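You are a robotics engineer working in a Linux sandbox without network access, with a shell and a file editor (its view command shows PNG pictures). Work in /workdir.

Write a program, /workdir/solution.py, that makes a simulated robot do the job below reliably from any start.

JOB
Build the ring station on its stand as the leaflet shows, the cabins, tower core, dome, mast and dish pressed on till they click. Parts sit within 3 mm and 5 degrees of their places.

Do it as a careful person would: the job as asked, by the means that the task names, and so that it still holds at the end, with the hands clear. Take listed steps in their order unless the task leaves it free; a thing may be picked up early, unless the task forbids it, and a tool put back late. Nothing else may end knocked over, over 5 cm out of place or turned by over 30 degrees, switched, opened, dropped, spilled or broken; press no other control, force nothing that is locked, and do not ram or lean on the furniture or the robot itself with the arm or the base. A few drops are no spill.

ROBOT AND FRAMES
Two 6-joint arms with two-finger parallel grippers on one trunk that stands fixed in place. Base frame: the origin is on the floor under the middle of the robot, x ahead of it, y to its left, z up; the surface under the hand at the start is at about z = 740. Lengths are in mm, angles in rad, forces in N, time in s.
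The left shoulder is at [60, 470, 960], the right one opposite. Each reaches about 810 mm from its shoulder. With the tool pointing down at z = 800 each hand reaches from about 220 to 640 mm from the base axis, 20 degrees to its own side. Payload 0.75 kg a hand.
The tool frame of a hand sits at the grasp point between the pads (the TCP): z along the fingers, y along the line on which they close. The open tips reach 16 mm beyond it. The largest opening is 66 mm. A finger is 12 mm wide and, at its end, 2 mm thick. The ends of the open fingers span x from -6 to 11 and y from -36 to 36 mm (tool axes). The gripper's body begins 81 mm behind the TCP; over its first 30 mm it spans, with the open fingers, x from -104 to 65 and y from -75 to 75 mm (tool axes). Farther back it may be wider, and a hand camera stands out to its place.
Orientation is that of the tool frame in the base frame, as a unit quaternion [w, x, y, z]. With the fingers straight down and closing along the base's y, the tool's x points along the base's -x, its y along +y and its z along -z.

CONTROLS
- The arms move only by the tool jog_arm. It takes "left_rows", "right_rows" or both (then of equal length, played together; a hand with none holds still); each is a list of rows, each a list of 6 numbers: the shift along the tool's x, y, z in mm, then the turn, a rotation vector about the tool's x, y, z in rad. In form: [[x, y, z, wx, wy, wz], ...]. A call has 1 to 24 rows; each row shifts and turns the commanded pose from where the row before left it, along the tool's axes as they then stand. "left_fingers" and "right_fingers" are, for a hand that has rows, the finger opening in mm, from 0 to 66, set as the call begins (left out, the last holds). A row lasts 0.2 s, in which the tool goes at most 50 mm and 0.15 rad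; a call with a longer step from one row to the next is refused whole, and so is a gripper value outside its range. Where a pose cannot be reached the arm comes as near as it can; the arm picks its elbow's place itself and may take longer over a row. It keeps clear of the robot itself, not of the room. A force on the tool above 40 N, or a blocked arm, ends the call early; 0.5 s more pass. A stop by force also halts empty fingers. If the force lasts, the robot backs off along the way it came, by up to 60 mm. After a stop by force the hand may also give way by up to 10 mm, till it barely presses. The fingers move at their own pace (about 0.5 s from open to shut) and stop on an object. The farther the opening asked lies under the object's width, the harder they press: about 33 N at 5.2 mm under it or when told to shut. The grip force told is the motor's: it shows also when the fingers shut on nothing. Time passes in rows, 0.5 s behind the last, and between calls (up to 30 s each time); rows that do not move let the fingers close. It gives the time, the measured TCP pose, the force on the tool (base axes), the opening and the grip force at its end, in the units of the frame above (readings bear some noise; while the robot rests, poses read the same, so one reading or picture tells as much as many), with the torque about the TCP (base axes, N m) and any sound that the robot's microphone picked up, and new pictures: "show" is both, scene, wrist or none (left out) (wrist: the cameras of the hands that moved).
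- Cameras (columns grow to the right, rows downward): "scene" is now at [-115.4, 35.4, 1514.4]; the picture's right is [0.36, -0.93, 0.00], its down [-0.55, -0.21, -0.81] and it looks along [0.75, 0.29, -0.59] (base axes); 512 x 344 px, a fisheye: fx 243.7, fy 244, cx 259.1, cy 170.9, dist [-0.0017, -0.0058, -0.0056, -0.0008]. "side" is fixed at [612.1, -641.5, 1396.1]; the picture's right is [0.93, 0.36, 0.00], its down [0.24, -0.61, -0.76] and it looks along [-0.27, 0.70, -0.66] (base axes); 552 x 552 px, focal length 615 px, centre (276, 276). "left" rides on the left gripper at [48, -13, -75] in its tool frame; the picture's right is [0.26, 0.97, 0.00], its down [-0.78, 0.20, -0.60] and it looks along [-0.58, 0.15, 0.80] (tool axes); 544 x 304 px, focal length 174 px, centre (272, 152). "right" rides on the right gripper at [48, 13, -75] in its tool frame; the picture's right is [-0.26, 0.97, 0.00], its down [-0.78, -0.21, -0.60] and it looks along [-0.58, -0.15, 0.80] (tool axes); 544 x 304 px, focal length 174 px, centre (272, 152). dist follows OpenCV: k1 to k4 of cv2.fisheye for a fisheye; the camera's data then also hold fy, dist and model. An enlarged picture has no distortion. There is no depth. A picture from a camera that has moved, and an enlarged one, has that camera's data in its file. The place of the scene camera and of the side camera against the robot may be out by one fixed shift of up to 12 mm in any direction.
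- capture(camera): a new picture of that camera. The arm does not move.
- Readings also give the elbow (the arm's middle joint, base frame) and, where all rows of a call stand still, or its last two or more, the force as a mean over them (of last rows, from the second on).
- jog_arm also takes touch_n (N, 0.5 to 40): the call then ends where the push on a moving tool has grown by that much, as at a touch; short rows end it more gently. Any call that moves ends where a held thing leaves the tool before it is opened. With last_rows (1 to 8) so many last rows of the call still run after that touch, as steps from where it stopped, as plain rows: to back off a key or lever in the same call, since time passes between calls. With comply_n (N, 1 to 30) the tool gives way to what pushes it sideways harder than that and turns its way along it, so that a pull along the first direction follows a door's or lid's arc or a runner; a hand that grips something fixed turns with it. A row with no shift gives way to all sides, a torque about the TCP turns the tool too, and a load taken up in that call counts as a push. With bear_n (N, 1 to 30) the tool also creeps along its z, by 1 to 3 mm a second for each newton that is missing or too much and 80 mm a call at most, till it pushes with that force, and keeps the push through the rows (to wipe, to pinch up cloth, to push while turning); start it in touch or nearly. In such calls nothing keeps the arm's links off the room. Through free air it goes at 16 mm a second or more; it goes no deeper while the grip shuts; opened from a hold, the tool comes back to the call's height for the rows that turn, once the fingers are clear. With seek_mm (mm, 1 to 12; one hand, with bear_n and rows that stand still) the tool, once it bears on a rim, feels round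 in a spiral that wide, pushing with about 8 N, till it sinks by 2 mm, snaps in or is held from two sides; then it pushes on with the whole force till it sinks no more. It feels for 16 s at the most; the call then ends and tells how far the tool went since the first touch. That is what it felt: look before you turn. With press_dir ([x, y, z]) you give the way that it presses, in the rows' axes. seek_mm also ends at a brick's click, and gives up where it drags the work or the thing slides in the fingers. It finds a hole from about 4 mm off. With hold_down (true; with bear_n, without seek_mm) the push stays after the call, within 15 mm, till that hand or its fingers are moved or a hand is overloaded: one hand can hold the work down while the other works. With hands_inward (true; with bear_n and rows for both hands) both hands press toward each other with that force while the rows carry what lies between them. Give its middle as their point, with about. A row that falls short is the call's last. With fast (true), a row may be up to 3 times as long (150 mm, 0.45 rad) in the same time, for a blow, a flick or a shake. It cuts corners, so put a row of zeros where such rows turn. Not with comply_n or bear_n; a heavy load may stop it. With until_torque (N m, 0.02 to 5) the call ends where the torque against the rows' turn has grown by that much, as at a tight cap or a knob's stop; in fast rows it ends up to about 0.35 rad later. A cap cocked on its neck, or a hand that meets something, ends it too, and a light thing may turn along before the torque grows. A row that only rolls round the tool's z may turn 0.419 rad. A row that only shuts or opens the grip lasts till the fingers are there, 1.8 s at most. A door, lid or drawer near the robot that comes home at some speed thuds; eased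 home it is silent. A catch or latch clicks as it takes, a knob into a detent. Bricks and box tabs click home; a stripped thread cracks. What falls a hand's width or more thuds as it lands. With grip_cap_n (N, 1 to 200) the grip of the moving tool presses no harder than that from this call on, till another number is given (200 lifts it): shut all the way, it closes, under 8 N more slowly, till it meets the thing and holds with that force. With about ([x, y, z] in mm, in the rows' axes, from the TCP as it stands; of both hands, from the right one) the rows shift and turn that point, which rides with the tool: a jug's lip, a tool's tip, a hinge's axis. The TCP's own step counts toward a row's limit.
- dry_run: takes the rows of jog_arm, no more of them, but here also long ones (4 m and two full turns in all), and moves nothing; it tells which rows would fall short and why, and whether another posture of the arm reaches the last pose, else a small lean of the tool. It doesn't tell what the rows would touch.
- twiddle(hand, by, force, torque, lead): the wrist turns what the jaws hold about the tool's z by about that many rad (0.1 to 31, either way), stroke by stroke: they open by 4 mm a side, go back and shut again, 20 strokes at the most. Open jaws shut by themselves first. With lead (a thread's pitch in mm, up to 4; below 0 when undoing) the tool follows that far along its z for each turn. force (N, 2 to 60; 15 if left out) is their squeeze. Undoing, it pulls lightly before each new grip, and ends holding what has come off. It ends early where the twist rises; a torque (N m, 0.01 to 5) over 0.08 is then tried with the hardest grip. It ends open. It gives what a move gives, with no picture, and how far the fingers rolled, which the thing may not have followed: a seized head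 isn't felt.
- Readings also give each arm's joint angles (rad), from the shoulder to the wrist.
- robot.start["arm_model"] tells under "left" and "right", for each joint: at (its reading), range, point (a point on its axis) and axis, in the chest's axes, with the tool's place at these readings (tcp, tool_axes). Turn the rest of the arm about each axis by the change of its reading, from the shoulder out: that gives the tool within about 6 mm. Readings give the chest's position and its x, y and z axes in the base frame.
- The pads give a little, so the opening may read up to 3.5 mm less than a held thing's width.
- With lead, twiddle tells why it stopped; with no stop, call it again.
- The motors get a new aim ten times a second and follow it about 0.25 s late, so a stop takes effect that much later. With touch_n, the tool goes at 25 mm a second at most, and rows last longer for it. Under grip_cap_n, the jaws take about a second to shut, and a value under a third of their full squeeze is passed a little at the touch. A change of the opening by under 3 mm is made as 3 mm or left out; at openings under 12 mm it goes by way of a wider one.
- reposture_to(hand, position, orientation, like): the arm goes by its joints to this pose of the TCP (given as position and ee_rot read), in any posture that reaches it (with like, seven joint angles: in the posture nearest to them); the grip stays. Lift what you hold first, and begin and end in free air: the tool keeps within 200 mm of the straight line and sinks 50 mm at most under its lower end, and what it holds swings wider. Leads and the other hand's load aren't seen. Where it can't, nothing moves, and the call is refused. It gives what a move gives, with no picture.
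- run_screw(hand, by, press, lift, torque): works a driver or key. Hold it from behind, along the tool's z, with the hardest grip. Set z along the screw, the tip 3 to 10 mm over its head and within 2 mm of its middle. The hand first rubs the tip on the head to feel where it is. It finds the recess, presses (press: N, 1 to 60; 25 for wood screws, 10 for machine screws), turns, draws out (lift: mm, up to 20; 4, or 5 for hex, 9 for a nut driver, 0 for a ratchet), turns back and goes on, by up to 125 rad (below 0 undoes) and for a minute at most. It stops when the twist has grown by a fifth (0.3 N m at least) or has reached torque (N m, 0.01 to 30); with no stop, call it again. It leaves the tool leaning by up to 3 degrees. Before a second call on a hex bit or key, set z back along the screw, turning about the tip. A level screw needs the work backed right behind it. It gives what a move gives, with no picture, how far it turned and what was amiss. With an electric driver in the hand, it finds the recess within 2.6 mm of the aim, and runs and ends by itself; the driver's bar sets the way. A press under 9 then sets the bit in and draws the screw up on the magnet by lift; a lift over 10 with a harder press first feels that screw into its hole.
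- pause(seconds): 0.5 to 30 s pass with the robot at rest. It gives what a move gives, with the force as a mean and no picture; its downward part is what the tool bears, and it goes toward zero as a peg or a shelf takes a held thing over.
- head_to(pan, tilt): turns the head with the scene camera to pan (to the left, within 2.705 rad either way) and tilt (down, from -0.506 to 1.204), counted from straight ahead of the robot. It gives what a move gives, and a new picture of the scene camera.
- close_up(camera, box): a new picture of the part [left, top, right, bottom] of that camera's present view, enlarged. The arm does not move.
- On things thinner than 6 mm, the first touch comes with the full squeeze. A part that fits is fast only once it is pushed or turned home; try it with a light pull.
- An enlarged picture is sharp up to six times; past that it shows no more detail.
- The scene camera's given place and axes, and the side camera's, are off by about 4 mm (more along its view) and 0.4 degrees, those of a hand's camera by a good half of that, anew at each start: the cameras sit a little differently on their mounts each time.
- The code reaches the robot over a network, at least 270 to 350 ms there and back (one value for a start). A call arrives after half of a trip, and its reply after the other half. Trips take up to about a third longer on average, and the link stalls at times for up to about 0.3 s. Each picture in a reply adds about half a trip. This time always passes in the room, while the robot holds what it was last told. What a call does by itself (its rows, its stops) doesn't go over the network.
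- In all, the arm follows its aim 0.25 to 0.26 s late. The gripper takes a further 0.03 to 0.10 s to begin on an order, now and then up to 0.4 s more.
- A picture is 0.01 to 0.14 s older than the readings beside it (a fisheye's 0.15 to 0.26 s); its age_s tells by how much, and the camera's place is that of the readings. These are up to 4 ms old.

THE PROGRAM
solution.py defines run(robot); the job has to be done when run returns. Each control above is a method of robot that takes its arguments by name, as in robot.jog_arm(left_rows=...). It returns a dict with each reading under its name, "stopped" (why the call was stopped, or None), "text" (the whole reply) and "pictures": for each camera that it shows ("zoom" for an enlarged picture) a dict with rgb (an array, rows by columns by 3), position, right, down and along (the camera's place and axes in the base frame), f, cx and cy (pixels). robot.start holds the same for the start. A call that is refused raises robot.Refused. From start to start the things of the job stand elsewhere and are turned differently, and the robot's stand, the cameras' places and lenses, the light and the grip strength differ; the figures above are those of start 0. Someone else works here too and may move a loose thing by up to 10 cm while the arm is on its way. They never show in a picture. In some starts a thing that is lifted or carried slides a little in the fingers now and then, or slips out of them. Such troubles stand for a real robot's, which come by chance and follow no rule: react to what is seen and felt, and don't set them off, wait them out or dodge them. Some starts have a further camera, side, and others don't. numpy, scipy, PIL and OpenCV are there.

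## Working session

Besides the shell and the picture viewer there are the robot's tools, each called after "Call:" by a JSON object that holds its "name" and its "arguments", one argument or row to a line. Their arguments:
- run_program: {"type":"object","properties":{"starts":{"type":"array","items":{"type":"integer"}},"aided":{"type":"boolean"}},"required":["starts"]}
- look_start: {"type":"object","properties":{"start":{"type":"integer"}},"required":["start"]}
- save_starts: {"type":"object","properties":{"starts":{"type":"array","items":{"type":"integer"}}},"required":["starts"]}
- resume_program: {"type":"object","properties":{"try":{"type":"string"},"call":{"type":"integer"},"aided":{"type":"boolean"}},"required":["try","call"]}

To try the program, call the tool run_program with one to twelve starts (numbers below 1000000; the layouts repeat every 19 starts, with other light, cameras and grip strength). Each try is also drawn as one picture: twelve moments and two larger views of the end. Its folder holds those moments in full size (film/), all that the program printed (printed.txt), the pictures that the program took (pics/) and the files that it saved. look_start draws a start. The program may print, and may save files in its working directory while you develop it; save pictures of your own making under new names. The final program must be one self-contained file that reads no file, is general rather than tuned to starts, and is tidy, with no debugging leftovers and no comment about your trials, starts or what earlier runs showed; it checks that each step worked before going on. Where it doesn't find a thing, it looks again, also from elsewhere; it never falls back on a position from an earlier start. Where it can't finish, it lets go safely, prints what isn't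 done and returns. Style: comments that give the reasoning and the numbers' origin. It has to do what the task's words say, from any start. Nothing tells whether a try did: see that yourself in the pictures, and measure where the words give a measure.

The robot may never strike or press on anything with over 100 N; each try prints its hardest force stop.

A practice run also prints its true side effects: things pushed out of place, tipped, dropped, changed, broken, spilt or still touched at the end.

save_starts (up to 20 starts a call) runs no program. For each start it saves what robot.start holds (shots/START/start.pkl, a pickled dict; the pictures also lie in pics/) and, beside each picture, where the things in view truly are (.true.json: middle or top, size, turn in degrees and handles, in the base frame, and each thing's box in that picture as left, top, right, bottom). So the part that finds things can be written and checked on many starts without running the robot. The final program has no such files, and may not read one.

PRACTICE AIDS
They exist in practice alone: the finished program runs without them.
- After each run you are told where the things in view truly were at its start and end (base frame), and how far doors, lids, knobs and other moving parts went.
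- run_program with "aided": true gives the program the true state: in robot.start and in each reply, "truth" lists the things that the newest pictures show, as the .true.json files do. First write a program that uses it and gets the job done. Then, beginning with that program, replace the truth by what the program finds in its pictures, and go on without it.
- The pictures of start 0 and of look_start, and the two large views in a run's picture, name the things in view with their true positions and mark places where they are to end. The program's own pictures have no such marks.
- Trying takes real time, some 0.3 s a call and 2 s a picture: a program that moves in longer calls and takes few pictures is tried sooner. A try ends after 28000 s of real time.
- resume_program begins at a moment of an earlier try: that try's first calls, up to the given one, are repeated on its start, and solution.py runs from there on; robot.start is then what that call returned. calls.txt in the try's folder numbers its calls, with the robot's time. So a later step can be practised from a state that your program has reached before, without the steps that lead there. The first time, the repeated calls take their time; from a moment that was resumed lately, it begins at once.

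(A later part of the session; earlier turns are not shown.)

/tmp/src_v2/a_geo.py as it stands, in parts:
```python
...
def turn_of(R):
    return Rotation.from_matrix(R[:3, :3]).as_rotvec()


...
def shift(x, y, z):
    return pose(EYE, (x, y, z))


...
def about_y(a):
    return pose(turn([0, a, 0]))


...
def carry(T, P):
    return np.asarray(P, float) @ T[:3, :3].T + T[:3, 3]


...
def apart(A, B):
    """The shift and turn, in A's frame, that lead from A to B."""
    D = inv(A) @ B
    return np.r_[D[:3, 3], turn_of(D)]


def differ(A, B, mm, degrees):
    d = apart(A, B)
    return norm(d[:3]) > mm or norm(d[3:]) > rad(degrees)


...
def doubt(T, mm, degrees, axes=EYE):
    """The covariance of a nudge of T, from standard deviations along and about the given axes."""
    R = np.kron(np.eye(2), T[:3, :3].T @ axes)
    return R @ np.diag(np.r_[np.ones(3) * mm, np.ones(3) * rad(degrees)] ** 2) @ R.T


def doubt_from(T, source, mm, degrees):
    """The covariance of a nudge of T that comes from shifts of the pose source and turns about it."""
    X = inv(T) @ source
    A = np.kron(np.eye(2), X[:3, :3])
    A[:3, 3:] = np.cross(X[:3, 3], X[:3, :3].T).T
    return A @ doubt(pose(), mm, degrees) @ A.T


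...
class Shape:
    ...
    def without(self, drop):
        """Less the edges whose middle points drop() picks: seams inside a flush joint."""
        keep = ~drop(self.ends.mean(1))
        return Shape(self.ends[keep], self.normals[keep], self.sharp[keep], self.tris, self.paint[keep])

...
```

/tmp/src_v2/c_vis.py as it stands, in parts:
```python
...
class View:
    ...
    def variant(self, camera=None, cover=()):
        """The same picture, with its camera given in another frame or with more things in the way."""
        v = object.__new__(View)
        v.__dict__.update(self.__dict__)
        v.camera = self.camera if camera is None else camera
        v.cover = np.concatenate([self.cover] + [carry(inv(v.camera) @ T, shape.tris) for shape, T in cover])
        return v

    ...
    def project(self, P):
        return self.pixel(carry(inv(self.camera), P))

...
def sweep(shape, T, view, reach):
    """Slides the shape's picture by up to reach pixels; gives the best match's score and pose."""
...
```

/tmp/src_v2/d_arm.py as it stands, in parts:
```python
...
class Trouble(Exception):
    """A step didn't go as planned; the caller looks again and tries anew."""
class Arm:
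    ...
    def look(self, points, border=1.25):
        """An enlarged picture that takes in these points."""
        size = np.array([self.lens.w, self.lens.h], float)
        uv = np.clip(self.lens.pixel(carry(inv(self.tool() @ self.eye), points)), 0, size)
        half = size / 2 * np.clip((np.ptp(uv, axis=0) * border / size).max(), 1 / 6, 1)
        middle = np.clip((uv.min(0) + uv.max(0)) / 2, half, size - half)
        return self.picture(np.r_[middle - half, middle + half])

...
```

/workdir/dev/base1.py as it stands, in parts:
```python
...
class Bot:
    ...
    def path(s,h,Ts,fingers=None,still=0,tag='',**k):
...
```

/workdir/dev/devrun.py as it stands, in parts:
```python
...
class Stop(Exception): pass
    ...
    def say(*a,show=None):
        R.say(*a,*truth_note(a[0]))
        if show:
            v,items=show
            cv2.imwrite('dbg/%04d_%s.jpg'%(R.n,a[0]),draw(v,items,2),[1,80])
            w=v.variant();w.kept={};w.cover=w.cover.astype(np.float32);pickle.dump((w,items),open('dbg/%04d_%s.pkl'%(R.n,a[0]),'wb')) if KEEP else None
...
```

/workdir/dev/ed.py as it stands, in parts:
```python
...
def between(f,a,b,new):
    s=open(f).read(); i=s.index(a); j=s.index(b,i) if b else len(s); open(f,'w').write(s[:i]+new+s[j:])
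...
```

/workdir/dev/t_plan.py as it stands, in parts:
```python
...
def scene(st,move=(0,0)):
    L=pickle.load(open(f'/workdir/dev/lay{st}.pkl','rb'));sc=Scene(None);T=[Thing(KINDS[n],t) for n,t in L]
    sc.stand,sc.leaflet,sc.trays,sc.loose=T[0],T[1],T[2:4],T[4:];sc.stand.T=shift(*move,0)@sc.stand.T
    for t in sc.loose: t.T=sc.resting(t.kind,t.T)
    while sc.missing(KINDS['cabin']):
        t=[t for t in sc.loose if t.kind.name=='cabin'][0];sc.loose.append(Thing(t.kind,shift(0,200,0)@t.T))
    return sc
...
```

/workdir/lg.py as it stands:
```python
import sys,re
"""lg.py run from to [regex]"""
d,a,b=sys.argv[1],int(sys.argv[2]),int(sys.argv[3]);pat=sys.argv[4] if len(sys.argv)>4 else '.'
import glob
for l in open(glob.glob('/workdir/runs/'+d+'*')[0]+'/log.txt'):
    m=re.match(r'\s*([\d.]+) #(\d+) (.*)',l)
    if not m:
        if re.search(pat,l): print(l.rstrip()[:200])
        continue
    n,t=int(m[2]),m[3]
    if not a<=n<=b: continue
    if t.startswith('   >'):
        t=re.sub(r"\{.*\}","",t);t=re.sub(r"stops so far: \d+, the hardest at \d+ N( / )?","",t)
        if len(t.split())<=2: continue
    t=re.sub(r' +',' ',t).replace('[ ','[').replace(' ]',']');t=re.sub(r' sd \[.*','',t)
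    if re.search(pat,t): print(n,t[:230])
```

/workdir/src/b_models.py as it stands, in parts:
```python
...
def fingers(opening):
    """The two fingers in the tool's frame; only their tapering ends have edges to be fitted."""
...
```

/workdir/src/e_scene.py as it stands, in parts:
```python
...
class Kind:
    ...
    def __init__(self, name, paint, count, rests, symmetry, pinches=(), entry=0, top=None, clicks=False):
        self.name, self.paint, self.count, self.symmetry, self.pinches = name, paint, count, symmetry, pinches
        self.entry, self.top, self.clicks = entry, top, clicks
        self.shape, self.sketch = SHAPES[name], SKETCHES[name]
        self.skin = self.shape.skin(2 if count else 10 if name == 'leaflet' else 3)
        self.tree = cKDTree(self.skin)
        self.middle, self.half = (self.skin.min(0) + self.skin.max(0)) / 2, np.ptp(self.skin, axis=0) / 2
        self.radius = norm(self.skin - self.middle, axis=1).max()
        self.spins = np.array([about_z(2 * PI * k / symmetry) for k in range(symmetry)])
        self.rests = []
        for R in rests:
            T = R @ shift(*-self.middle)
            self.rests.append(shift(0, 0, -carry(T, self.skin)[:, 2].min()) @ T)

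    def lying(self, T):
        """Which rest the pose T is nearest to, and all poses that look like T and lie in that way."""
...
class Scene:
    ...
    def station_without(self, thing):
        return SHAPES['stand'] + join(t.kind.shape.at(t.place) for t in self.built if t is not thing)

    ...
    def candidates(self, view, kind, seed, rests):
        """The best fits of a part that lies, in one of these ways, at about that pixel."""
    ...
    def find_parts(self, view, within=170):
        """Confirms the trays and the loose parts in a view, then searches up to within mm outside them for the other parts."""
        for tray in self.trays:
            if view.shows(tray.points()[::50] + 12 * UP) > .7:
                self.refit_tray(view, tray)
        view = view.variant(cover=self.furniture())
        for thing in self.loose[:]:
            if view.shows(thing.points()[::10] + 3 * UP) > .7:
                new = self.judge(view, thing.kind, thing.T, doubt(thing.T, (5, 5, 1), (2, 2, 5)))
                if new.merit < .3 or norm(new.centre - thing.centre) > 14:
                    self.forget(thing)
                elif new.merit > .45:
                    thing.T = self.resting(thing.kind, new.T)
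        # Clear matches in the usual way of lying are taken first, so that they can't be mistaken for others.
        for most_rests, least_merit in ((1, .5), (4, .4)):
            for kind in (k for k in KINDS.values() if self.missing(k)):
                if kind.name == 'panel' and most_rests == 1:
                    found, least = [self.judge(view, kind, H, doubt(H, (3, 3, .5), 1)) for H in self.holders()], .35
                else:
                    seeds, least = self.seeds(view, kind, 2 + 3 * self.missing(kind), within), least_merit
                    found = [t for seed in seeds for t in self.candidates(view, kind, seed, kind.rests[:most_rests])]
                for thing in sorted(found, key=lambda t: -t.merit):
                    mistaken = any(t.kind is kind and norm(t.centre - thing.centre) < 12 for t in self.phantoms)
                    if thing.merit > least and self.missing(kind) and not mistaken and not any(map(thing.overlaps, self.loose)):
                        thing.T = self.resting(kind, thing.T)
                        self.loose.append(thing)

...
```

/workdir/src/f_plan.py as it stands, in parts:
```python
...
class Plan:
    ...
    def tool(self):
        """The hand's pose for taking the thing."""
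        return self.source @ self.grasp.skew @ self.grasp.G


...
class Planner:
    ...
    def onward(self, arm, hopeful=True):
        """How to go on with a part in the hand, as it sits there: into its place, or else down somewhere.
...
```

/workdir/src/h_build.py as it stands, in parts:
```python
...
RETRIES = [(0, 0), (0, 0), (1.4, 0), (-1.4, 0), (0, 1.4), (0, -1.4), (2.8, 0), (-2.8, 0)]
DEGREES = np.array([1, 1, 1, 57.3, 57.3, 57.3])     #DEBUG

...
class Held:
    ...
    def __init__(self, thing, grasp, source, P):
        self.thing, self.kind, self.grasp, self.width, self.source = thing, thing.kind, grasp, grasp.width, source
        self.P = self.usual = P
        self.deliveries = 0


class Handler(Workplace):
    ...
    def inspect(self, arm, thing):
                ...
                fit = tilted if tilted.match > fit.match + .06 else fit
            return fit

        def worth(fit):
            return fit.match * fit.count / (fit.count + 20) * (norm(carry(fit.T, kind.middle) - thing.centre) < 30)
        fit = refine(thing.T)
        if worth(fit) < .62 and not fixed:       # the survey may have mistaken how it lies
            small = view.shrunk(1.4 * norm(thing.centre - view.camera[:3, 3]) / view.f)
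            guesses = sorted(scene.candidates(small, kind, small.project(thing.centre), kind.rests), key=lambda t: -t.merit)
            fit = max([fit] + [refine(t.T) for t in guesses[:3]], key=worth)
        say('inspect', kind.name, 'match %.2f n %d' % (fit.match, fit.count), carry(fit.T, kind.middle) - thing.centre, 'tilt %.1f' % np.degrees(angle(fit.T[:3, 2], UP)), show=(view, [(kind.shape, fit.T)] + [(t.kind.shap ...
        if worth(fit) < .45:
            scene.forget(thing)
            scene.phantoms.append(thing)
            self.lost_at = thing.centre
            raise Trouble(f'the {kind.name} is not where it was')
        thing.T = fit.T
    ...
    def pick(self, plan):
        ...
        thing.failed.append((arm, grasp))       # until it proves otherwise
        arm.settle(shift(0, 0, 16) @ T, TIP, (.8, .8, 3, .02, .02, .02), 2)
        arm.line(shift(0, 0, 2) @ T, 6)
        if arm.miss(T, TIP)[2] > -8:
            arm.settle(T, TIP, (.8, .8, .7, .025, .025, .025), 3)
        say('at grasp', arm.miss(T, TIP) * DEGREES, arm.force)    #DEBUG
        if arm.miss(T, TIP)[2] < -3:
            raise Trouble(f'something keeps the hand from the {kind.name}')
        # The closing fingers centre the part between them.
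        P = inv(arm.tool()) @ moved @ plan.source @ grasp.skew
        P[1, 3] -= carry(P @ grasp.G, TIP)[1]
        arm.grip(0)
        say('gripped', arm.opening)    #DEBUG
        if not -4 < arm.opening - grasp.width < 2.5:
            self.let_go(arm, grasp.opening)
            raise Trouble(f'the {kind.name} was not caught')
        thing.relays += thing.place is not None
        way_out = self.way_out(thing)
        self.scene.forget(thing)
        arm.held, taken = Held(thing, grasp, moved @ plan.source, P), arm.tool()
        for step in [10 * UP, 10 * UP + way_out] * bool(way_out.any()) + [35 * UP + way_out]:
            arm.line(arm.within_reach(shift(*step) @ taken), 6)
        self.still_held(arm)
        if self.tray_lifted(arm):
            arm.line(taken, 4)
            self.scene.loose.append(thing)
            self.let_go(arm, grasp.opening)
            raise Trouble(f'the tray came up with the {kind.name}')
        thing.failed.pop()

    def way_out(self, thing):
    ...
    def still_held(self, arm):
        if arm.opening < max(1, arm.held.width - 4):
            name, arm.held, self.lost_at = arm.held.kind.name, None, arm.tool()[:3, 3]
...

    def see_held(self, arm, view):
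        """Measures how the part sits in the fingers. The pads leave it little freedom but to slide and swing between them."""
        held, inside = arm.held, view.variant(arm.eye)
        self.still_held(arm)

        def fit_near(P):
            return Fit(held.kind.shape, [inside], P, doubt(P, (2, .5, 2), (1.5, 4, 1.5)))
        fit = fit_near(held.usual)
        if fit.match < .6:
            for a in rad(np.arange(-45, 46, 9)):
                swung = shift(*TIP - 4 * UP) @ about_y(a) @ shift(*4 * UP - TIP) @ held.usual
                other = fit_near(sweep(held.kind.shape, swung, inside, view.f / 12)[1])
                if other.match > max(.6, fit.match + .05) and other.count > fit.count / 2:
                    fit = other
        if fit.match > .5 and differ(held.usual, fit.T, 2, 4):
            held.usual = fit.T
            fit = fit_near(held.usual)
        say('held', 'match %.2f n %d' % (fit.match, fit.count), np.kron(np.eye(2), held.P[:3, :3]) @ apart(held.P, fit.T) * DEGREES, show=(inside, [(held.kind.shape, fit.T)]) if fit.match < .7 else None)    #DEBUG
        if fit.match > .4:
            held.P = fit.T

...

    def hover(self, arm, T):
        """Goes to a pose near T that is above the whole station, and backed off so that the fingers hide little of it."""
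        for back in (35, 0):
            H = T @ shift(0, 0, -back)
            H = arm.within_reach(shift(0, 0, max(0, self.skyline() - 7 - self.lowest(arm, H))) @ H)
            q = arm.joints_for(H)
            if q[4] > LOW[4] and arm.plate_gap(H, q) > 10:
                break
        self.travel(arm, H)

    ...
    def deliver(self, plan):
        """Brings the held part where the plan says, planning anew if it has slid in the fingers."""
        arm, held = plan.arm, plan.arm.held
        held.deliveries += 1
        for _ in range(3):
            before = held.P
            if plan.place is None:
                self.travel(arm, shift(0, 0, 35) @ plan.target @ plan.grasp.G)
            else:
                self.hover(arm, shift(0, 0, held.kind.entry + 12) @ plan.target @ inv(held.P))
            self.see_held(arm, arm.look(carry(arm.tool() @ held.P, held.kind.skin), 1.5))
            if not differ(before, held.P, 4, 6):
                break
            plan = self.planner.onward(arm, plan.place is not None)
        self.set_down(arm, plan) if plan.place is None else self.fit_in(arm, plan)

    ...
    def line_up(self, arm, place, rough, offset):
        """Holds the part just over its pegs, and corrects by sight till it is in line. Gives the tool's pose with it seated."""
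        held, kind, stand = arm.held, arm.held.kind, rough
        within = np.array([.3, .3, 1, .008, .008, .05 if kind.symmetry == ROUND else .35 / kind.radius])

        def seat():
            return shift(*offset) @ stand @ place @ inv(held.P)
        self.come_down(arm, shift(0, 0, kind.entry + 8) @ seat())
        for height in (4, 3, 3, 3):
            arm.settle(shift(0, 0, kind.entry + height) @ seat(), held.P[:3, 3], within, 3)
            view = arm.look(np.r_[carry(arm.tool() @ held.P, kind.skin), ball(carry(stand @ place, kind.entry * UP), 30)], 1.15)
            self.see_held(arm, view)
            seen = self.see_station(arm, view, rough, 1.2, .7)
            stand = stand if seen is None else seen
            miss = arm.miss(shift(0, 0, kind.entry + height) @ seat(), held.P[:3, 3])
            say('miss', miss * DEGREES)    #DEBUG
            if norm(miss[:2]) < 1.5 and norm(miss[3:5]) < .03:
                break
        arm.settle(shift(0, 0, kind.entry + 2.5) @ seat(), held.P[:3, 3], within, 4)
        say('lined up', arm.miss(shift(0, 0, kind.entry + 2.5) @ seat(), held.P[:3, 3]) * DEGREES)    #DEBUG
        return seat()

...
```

View /tmp/m.png

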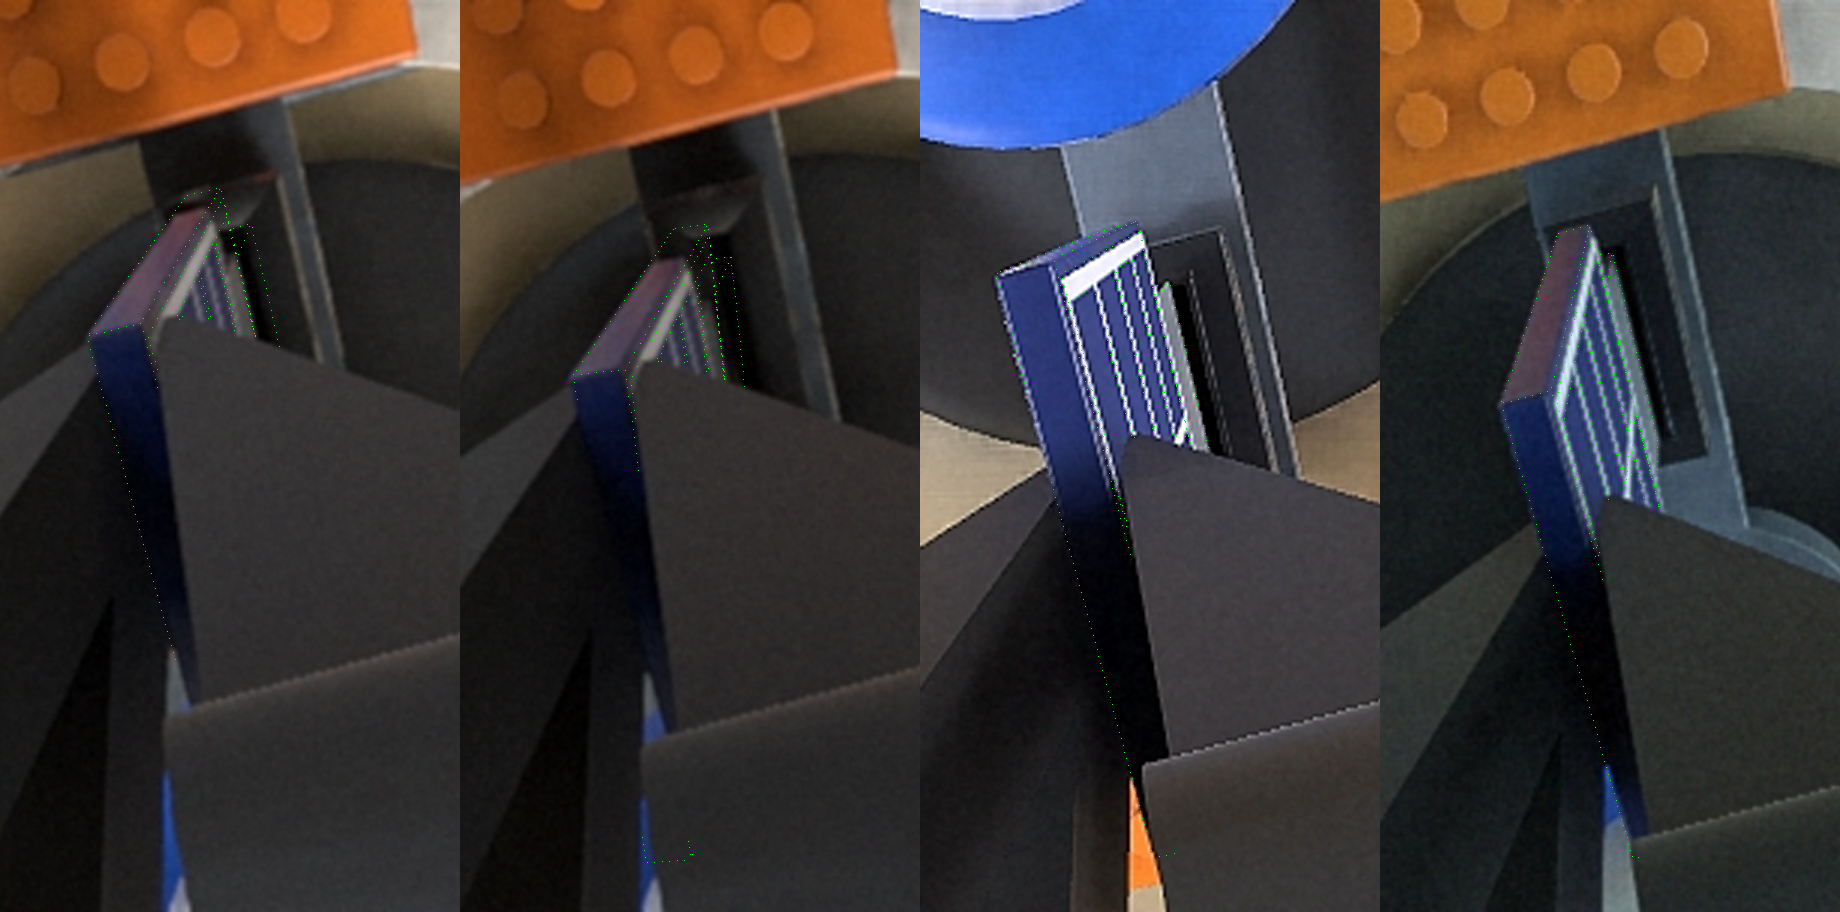

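```bash
cd /workdir; cat > /tmp/e3.py <<'E'
import sys; sys.path.insert(0,'/workdir/dev'); from ed import *
sub(H,"""DEGREES = ""","""PADS = shift(*TIP - 4 * UP)     # where the fingers bear on a part, and about which it swings
DEGREES = """)
sub(H,"""        self.deliveries = 0
""","""        self.deliveries, self.seen = 0, False
""")
sub(H,"""        # The closing fingers centre the part between them.
        P = inv(arm.tool()) @ moved @ plan.source @ grasp.skew
        P[1, 3] -= carry(P @ grasp.G, TIP)[1]
""","""        # The closing fingers centre the part and square it up; only the error within their plane remains.
        off = inv(arm.tool() @ PADS) @ T @ PADS
        P = PADS @ shift(off[0, 3], 0, off[2, 3]) @ about_y(turn_of(off)[1]) @ inv(grasp.G @ PADS)
""")
sub(H,"if not -4 < arm.opening - grasp.width < 2.5:","if not max(1, grasp.width - 4) < arm.opening < grasp.width + 2.5:")
sub(H,"""        thing.failed.pop()
""","""        self.see_held(arm)      # its edges are clearer over the tray than over the dark stand
        thing.failed.pop()
""")
between(H,"    def see_held(","    def hover(","""    def see_held(self, arm, view=None):
        \"\"\"Measures how the part sits in the fingers. The pads leave it little freedom but to slide and swing between them.\"\"\"
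        self.still_held(arm)
        held = arm.held
        inside = (view or arm.look(carry(arm.tool() @ held.P, held.kind.skin), 1.5)).variant(arm.eye)
        play = .3 if held.width < 5 else 1        # a plate lies quite flat on them

        def fit_near(P, scale=1.):
            return Fit(held.kind.shape, [inside], P, scale ** 2 * doubt_from(P, PADS, (2, .5 * play, 2), (1.5 * play, 4 * play, 1.5 * play)))
        fit = fit_near(held.usual)
        if held.seen:       # unless it clearly has moved, it still sits as it did
            fit = max(fit, fit_near(held.P, .25), key=lambda f: f.match - .06 * (f is fit))
        if fit.match < .6:
            for a in rad(np.arange(-45, 46, 3 if play < 1 else 9)):
                swung = PADS @ about_y(a) @ inv(PADS) @ held.usual
                other = fit_near(swung if play < 1 else sweep(held.kind.shape, swung, inside, view_reach(inside))[1])
                if other.match > max(.65, fit.match + .1) and other.count > fit.count / 2:
                    fit = other
        if fit.match > .6 and differ(held.usual, fit.T, 2, 4):
            held.usual = fit.T
            fit = fit_near(held.usual)
        say('held', 'match %.2f n %d' % (fit.match, fit.count), np.kron(np.eye(2), held.P[:3, :3]) @ apart(held.P, fit.T) * DEGREES, show=(inside, [(held.kind.shape, fit.T)]) if fit.match < .7 or play < 1 else None)    #DEBUG
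        if fit.match > .5:
            held.P, held.seen = fit.T, True

    def see_station(self, arm, view, T, mm, degrees, without=None, insist=False):
        \"\"\"The station's pose as this picture has it, or None. It takes up what calibration has left of the arm's errors.\"\"\"
        cover = [(arm.held.kind.shape, view.tool @ arm.held.P)] if arm.held else []
        cover += [(without.kind.shape, T @ without.place)] if without else []
        shape = self.scene.station_without(without) if without else self.scene.station
        cov = doubt(T, (mm, mm, .7), (.15, .15, degrees)) + doubt_from(T, view.tool, .6, .25)
        fit = Fit(shape, [view.variant(cover=cover)], T, cov)
        say('station', 'match %.2f n %d' % (fit.match, fit.count), apart(T, fit.T) * DEGREES, show=(view.variant(cover=cover), [(shape, fit.T)] + cover))    #DEBUG
        if insist and fit.match < .4 and fit.count > 100:
            raise Trouble('the stand has moved')
        return fit.T if fit.match > .5 and fit.count > 60 else None

""".replace("view_reach(inside)","inside.f / 12"))
sub(H,"""            before = held.P
            if plan.place is None:""","""            if differ(inv(plan.grasp.G), held.P, 4, 6):
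                plan = self.planner.onward(arm, plan.place is not None)
            before = held.P
            if plan.place is None:""")
sub(H,"""            self.see_held(arm, arm.look(carry(arm.tool() @ held.P, held.kind.skin), 1.5))
            if not differ(before, held.P, 4, 6):
                break
            plan = self.planner.onward(arm, plan.place is not None)
""","""            self.see_held(arm)
            if not differ(before, held.P, 4, 6):
                break
        else:
            raise Trouble(f'the {held.kind.name} keeps sliding')
""")
sub(H,"""            self.see_held(arm, view)
            seen = self.see_station(arm, view, rough, 1.2, .7)
""","""            before = held.P
            self.see_held(arm, view)
            if differ(before, held.P, 4, 5):        # too much to be put right this close to the station
                raise Trouble(f'the {kind.name} has slid in the fingers')
            seen = self.see_station(arm, view, rough, 1.2, .7, insist=True)
""")
sub(S,"""                    found = [t for seed in seeds for t in self.candidates(view, kind, seed, kind.rests[:most_rests])]
""","""                    found = [t for seed in seeds for t in self.candidates(view, kind, seed, kind.free_rests[:most_rests])]
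""")
sub(S,"""            self.rests.append(shift(0, 0, -carry(T, self.skin)[:, 2].min()) @ T)
""","""            self.rests.append(shift(0, 0, -carry(T, self.skin)[:, 2].min()) @ T)
        self.free_rests = self.rests[name == 'panel':]       # a panel stands only in a holder
""")
sub(H,"small.project(thing.centre), kind.rests)","small.project(thing.centre), kind.free_rests)")
E
python3 /tmp/e3.py; cd dev; timeout 900 python3 fake.py 3 16 2>&1 | tail -5; grep "TROUBLE\|undone\|Trace" /tmp/fake/log.txt | head; cd ..; for s in 6 7 9 4 2; do echo == $s; python3 lg.py 026_start$s 60 1100 '^(TROUBLE|tray raised| ?>.*(pop|thud|stop))' | cut -c1-150 | head; done; python3 lg.py 026_start3 303 362 '^(?!reposture|jog|close_up)' | cut -c1-130
```

```text
[]
 153.0 #84 TROUBLE something keeps the hand from the segment
 315.8 #207 TROUBLE something keeps the hand from the segment
 835.1 #564 TROUBLE the mast was not caught
 880.4 #588 TROUBLE the mast was not caught
1117.6 #749 undone []
== 6
810 TROUBLE something keeps the hand from the panel
== 7
695 TROUBLE no hand can take the mast
== 9
523 TROUBLE the core is not where it was
555  > jog_arm stopped in row 9 (right hand): the held thing left the tool; the commanded pose is now the measured one
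555 TROUBLE stopped in row 9 (right hand): the held thing left the tool; the commanded pose is now the measured one
557 TROUBLE the core slipped out
== 4
218 TROUBLE the segment has moved
== 2
172 TROUBLE the segment has moved
303 inspect cabin match 0.91 n 471 [-0.04 0.13 -0.07] tilt 0.1
303 pick left cabin cost 0.7 lean 7 width 19.7 skew [0. 0. 0.] [488.98 164.31 748.98] 
307 second match 0.81 n 473 [-0.24 0.01 -0.04]
311 at grasp [-0.4 0.15 -0.47 0.17 0.26 0.04] [2.6 -1.5 2.5]
312 gripped 19.3
316 held match 0.72 n 496 [-3.62 0.97 2.88 -1.26 -5.37 1.4] true [0.4 0.4 -0.6] t 0
319 held match 0.74 n 498 [0.1 -0. -0.4 -0.27 -0.22 -0.07] true [-1.8 -0.3 3.1] t 6
320 station match 0.76 n 314 [-0.39 -0.18 -0.2 0.19 0.3 -0.11]
325 held match 0.70 n 500 [0.02 -0.05 -0.26 0.01 -0.26 0.12] true [-0.7 -0.6 2.1] t 6
325 station match 0.74 n 184 [0.2 0.36 -0.45 0.08 0.13 -0.01]
325 miss [-0.23 0.4 -1.78 -0.19 0.04 0.29]
329 lined up [0.76 -0.71 -1.12 -0.26 -0.06 0.19] true [-0.7 -0.7 2.] t 6
330 lowered 10.0 [0.68 -0.63 -9.35 -0.32 -0.09 0.15] [-8. 8.4 1.8]
331 lowered 7.5 [0.67 -0.53 -9.22 -0.32 -0.1 0.15] [-4.6 5.2 8.]
332 lowered 4.5 [0.44 -0.3 -9.1 -0.26 -0.04 0.14] [-3.3 5.2 11.4]
333 pushed 3 [0.47 -0.16 -9.14 -0.05 -0.29 -0.09] [3. -3.3 11.4]
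334 pushed 6 [0.38 -0.26 -9.05 -0.06 -0.29 -0.11] [2.7 -4.1 14.7]
340 held match 0.69 n 498 [-0.03 -0. 0.26 0.12 0.02 0.04] true [-1.6 0. 1.6] t 7
340 station match 0.79 n 188 [0.19 0.31 -0.13 0.02 0.2 -0.16]
340 miss [0.12 -0.03 0.45 -0.28 -0.17 -0.13]
344 lined up [0.34 0.15 -0.33 -0.12 -0.21 0.07] true [-1.4 -0.9 2.6] t 6
345 lowered 10.0 [-0.23 0.04 -11.21 -0.13 -0.06 0.08] [0.6 0.4 2.2]
346 lowered 7.5 [-0.4 -0.17 -8.72 -0.22 -0.12 0.03] [0.2 0.4 4.9]
347 lowered 4.5 [-2.09 -0.26 -6.26 0.03 0.12 -0.24] [4.3 -5.8 2.5]
348 pushed 3 [-2. -0.34 -4.15 0.12 0.21 -0.2] [7.1 -7.7 6.7]
349 lowered 3.0 [-0.13 -0.05 -4.03 0.16 0.23 -0.11] [1.3 -1.6 8.]
350 pressed 8 [0.41 0.07 -1.95 0.17 0.1 0.43] [1.6 -1.5 8.7]
351 pressed 12 [0.23 -1.39 -0.32 -0.03 -0.1 0.51] [-0.9 6.2 15.6]
352 pressed 16 [0.07 -1.95 2.64 -0.22 -0.17 0.49] [3.8 0.7 20.3]
353  > reposture_to heard: snap
353 pressed 20 [0.02 -4.32 5.83 -0.28 -0.26 0.44] [7.7 -0.1 25.3]
354 relaxed [0.42 -3.22 4.84 -0.21 -0.22 0.3] [-8.7 10.8 6.2] true [-2.3 -2.6 3.3] t 3
357 station match 0.83 n 188 [0.47 -0.59 -1.05 -0.03 -0.05 0.56]
357 placed cabin clicked match 0.84 n 381 [0.04 -0.63 1.22 -0.43 0.28 0.14] true [-0.4 -0.3 -0.6] t 0
357 == checkpoint cabin 5 cpu 35
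361 inspect cabin match 0.89 n 500 [-0.09 0.04 0.04] tilt 0.4
361 pick left cabin cost 1.6 lean 35 width 19.7 skew [0. 0. 0.] [358.33 162.75 750.1] 
```

```bash
cd /workdir; wc -l src/*.py dev/*.py; cat solution.py; cat dev/devrun.py
```

```text
   196 src/a_geo.py
   122 src/b_models.py
   297 src/c_vis.py
   277 src/d_arm.py
   370 src/e_scene.py
   372 src/f_plan.py
   191 src/g_job.py
   579 src/h_build.py
    45 dev/base0.py
    74 dev/base1.py
    29 dev/calib_fit.py
    27 dev/calib_obs.py
    28 dev/col.py
    38 dev/collect.py
    49 dev/devrun.py
    39 dev/dims.py
    22 dev/dims2.py
    34 dev/dv.py
     5 dev/ed.py
    40 dev/fake.py
    47 dev/fit0.py
   263 dev/geo.py
    33 dev/kin.py
    12 dev/kp.py
     8 dev/lag.py
     9 dev/lag2.py
    91 dev/models.py
    16 dev/plot.py
    16 dev/presses.py
    19 dev/rec.py
    18 dev/t_dbg.py
    15 dev/t_dbg2.py
    25 dev/t_fail.py
    19 dev/t_fit.py
    15 dev/t_mos.py
    26 dev/t_none.py
    22 dev/t_none2.py
     9 dev/t_pan.py
    16 dev/t_panel.py
    10 dev/t_panel2.py
    10 dev/t_panel3.py
    34 dev/t_plan.py
     9 dev/t_press.py
    11 dev/t_press2.py
     8 dev/t_press3.py
    12 dev/t_press4.py
     9 dev/t_st.py
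    17 dev/t_st2.py
    13 dev/t_sur.py
    17 dev/t_tray.py
  3663 total
import sys; sys.path[:0]=['/workdir/src','/workdir/dev']
import devrun
def run(robot): devrun.run(robot,most=6)
"""dev only: runs the Builder with logging, overlays and checkpoints"""
from dv import *
import h_build, g_job, traceback, glob, copyreg
from h_build import *
from rec import Rec
class Stop(Exception): pass
copyreg.pickle(Kind,lambda k:(kind_of,(k.name,)))
def kind_of(n): return KINDS[n]
def run(robot,stop=None,resume=None,hook=None,most=6):
    R=Rec(robot);os.makedirs('dbg',exist_ok=True);Builder.MOST_TROUBLES=most
    def truth_note(word):
        tt=getattr(R,'last_truth',None);b=B[0] if B else None
        if not tt or b is None: return ()
        arm=[x for x in b.arms if x.held]
        if word in('held','lined up','relaxed') and arm: kind=arm[0].held.kind;c=carry(arm[0].tool()@arm[0].held.P,kind.middle)
        elif word=='placed' and b.scene.built: kind=b.scene.built[-1].kind;c=b.scene.built[-1].centre
        else: return ()
        same=[t for t in tt if NAME.get(t['name'])==kind.name];st=[t for t in tt if t['name']=='station stand']
        if not same or not st: return ()
        t=min(same,key=lambda t:norm(t['centre']-c));off=np.r_[st[0]['centre'][:2]-b.scene.stand.T[:2,3],0]
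        return ('true',np.round(t['centre']-c-off,1),'t',t['tilt'])
    B=[]
    def say(*a,show=None):
        R.say(*a,*truth_note(a[0]))
        if show:
            v,items=show
            cv2.imwrite('dbg/%04d_%s.jpg'%(R.n,a[0]),draw(v,items,2),[1,80])
            w=v.variant();w.kept={};w.cover=w.cover.astype(np.float32);pickle.dump((w,items),open('dbg/%04d_%s.pkl'%(R.n,a[0]),'wb')) if KEEP else None
    h_build.say=g_job.say=say
    def wire(b,r):
        b.robot=b.scene.robot=r
        for a in b.arms: a.robot=r;a.reply={k:v for k,v in a.reply.items() if k!='pictures'}
    def checkpoint(b,name):
        wire(b,None);pickle.dump(b,open('ck%d.pkl'%R.n,'wb'));wire(b,R);R.say('== checkpoint',name,len(b.scene.built),'cpu %.0f'%time.process_time())
        if stop and stop(b,name): raise Stop
    Builder.checkpoint=checkpoint
    try:
        if resume:
            b=pickle.load(open(resume,'rb'));wire(b,R);R.n=int(resume.split('ck')[-1][:-4])
        else:
            b=Builder(R)
        B.append(b)
        if hook: hook(b,R)
        else: b.build();b.finish();print(b.undone());R.say('undone',b.undone())
    except Stop: pass
    except Exception: R.say(traceback.format_exc());print(traceback.format_exc()[-600:])
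    import resource
    R.say('end cpu %.0f mem %.0f'%(time.process_time(),resource.getrusage(0).ru_maxrss/1024))
KEEP=True
```

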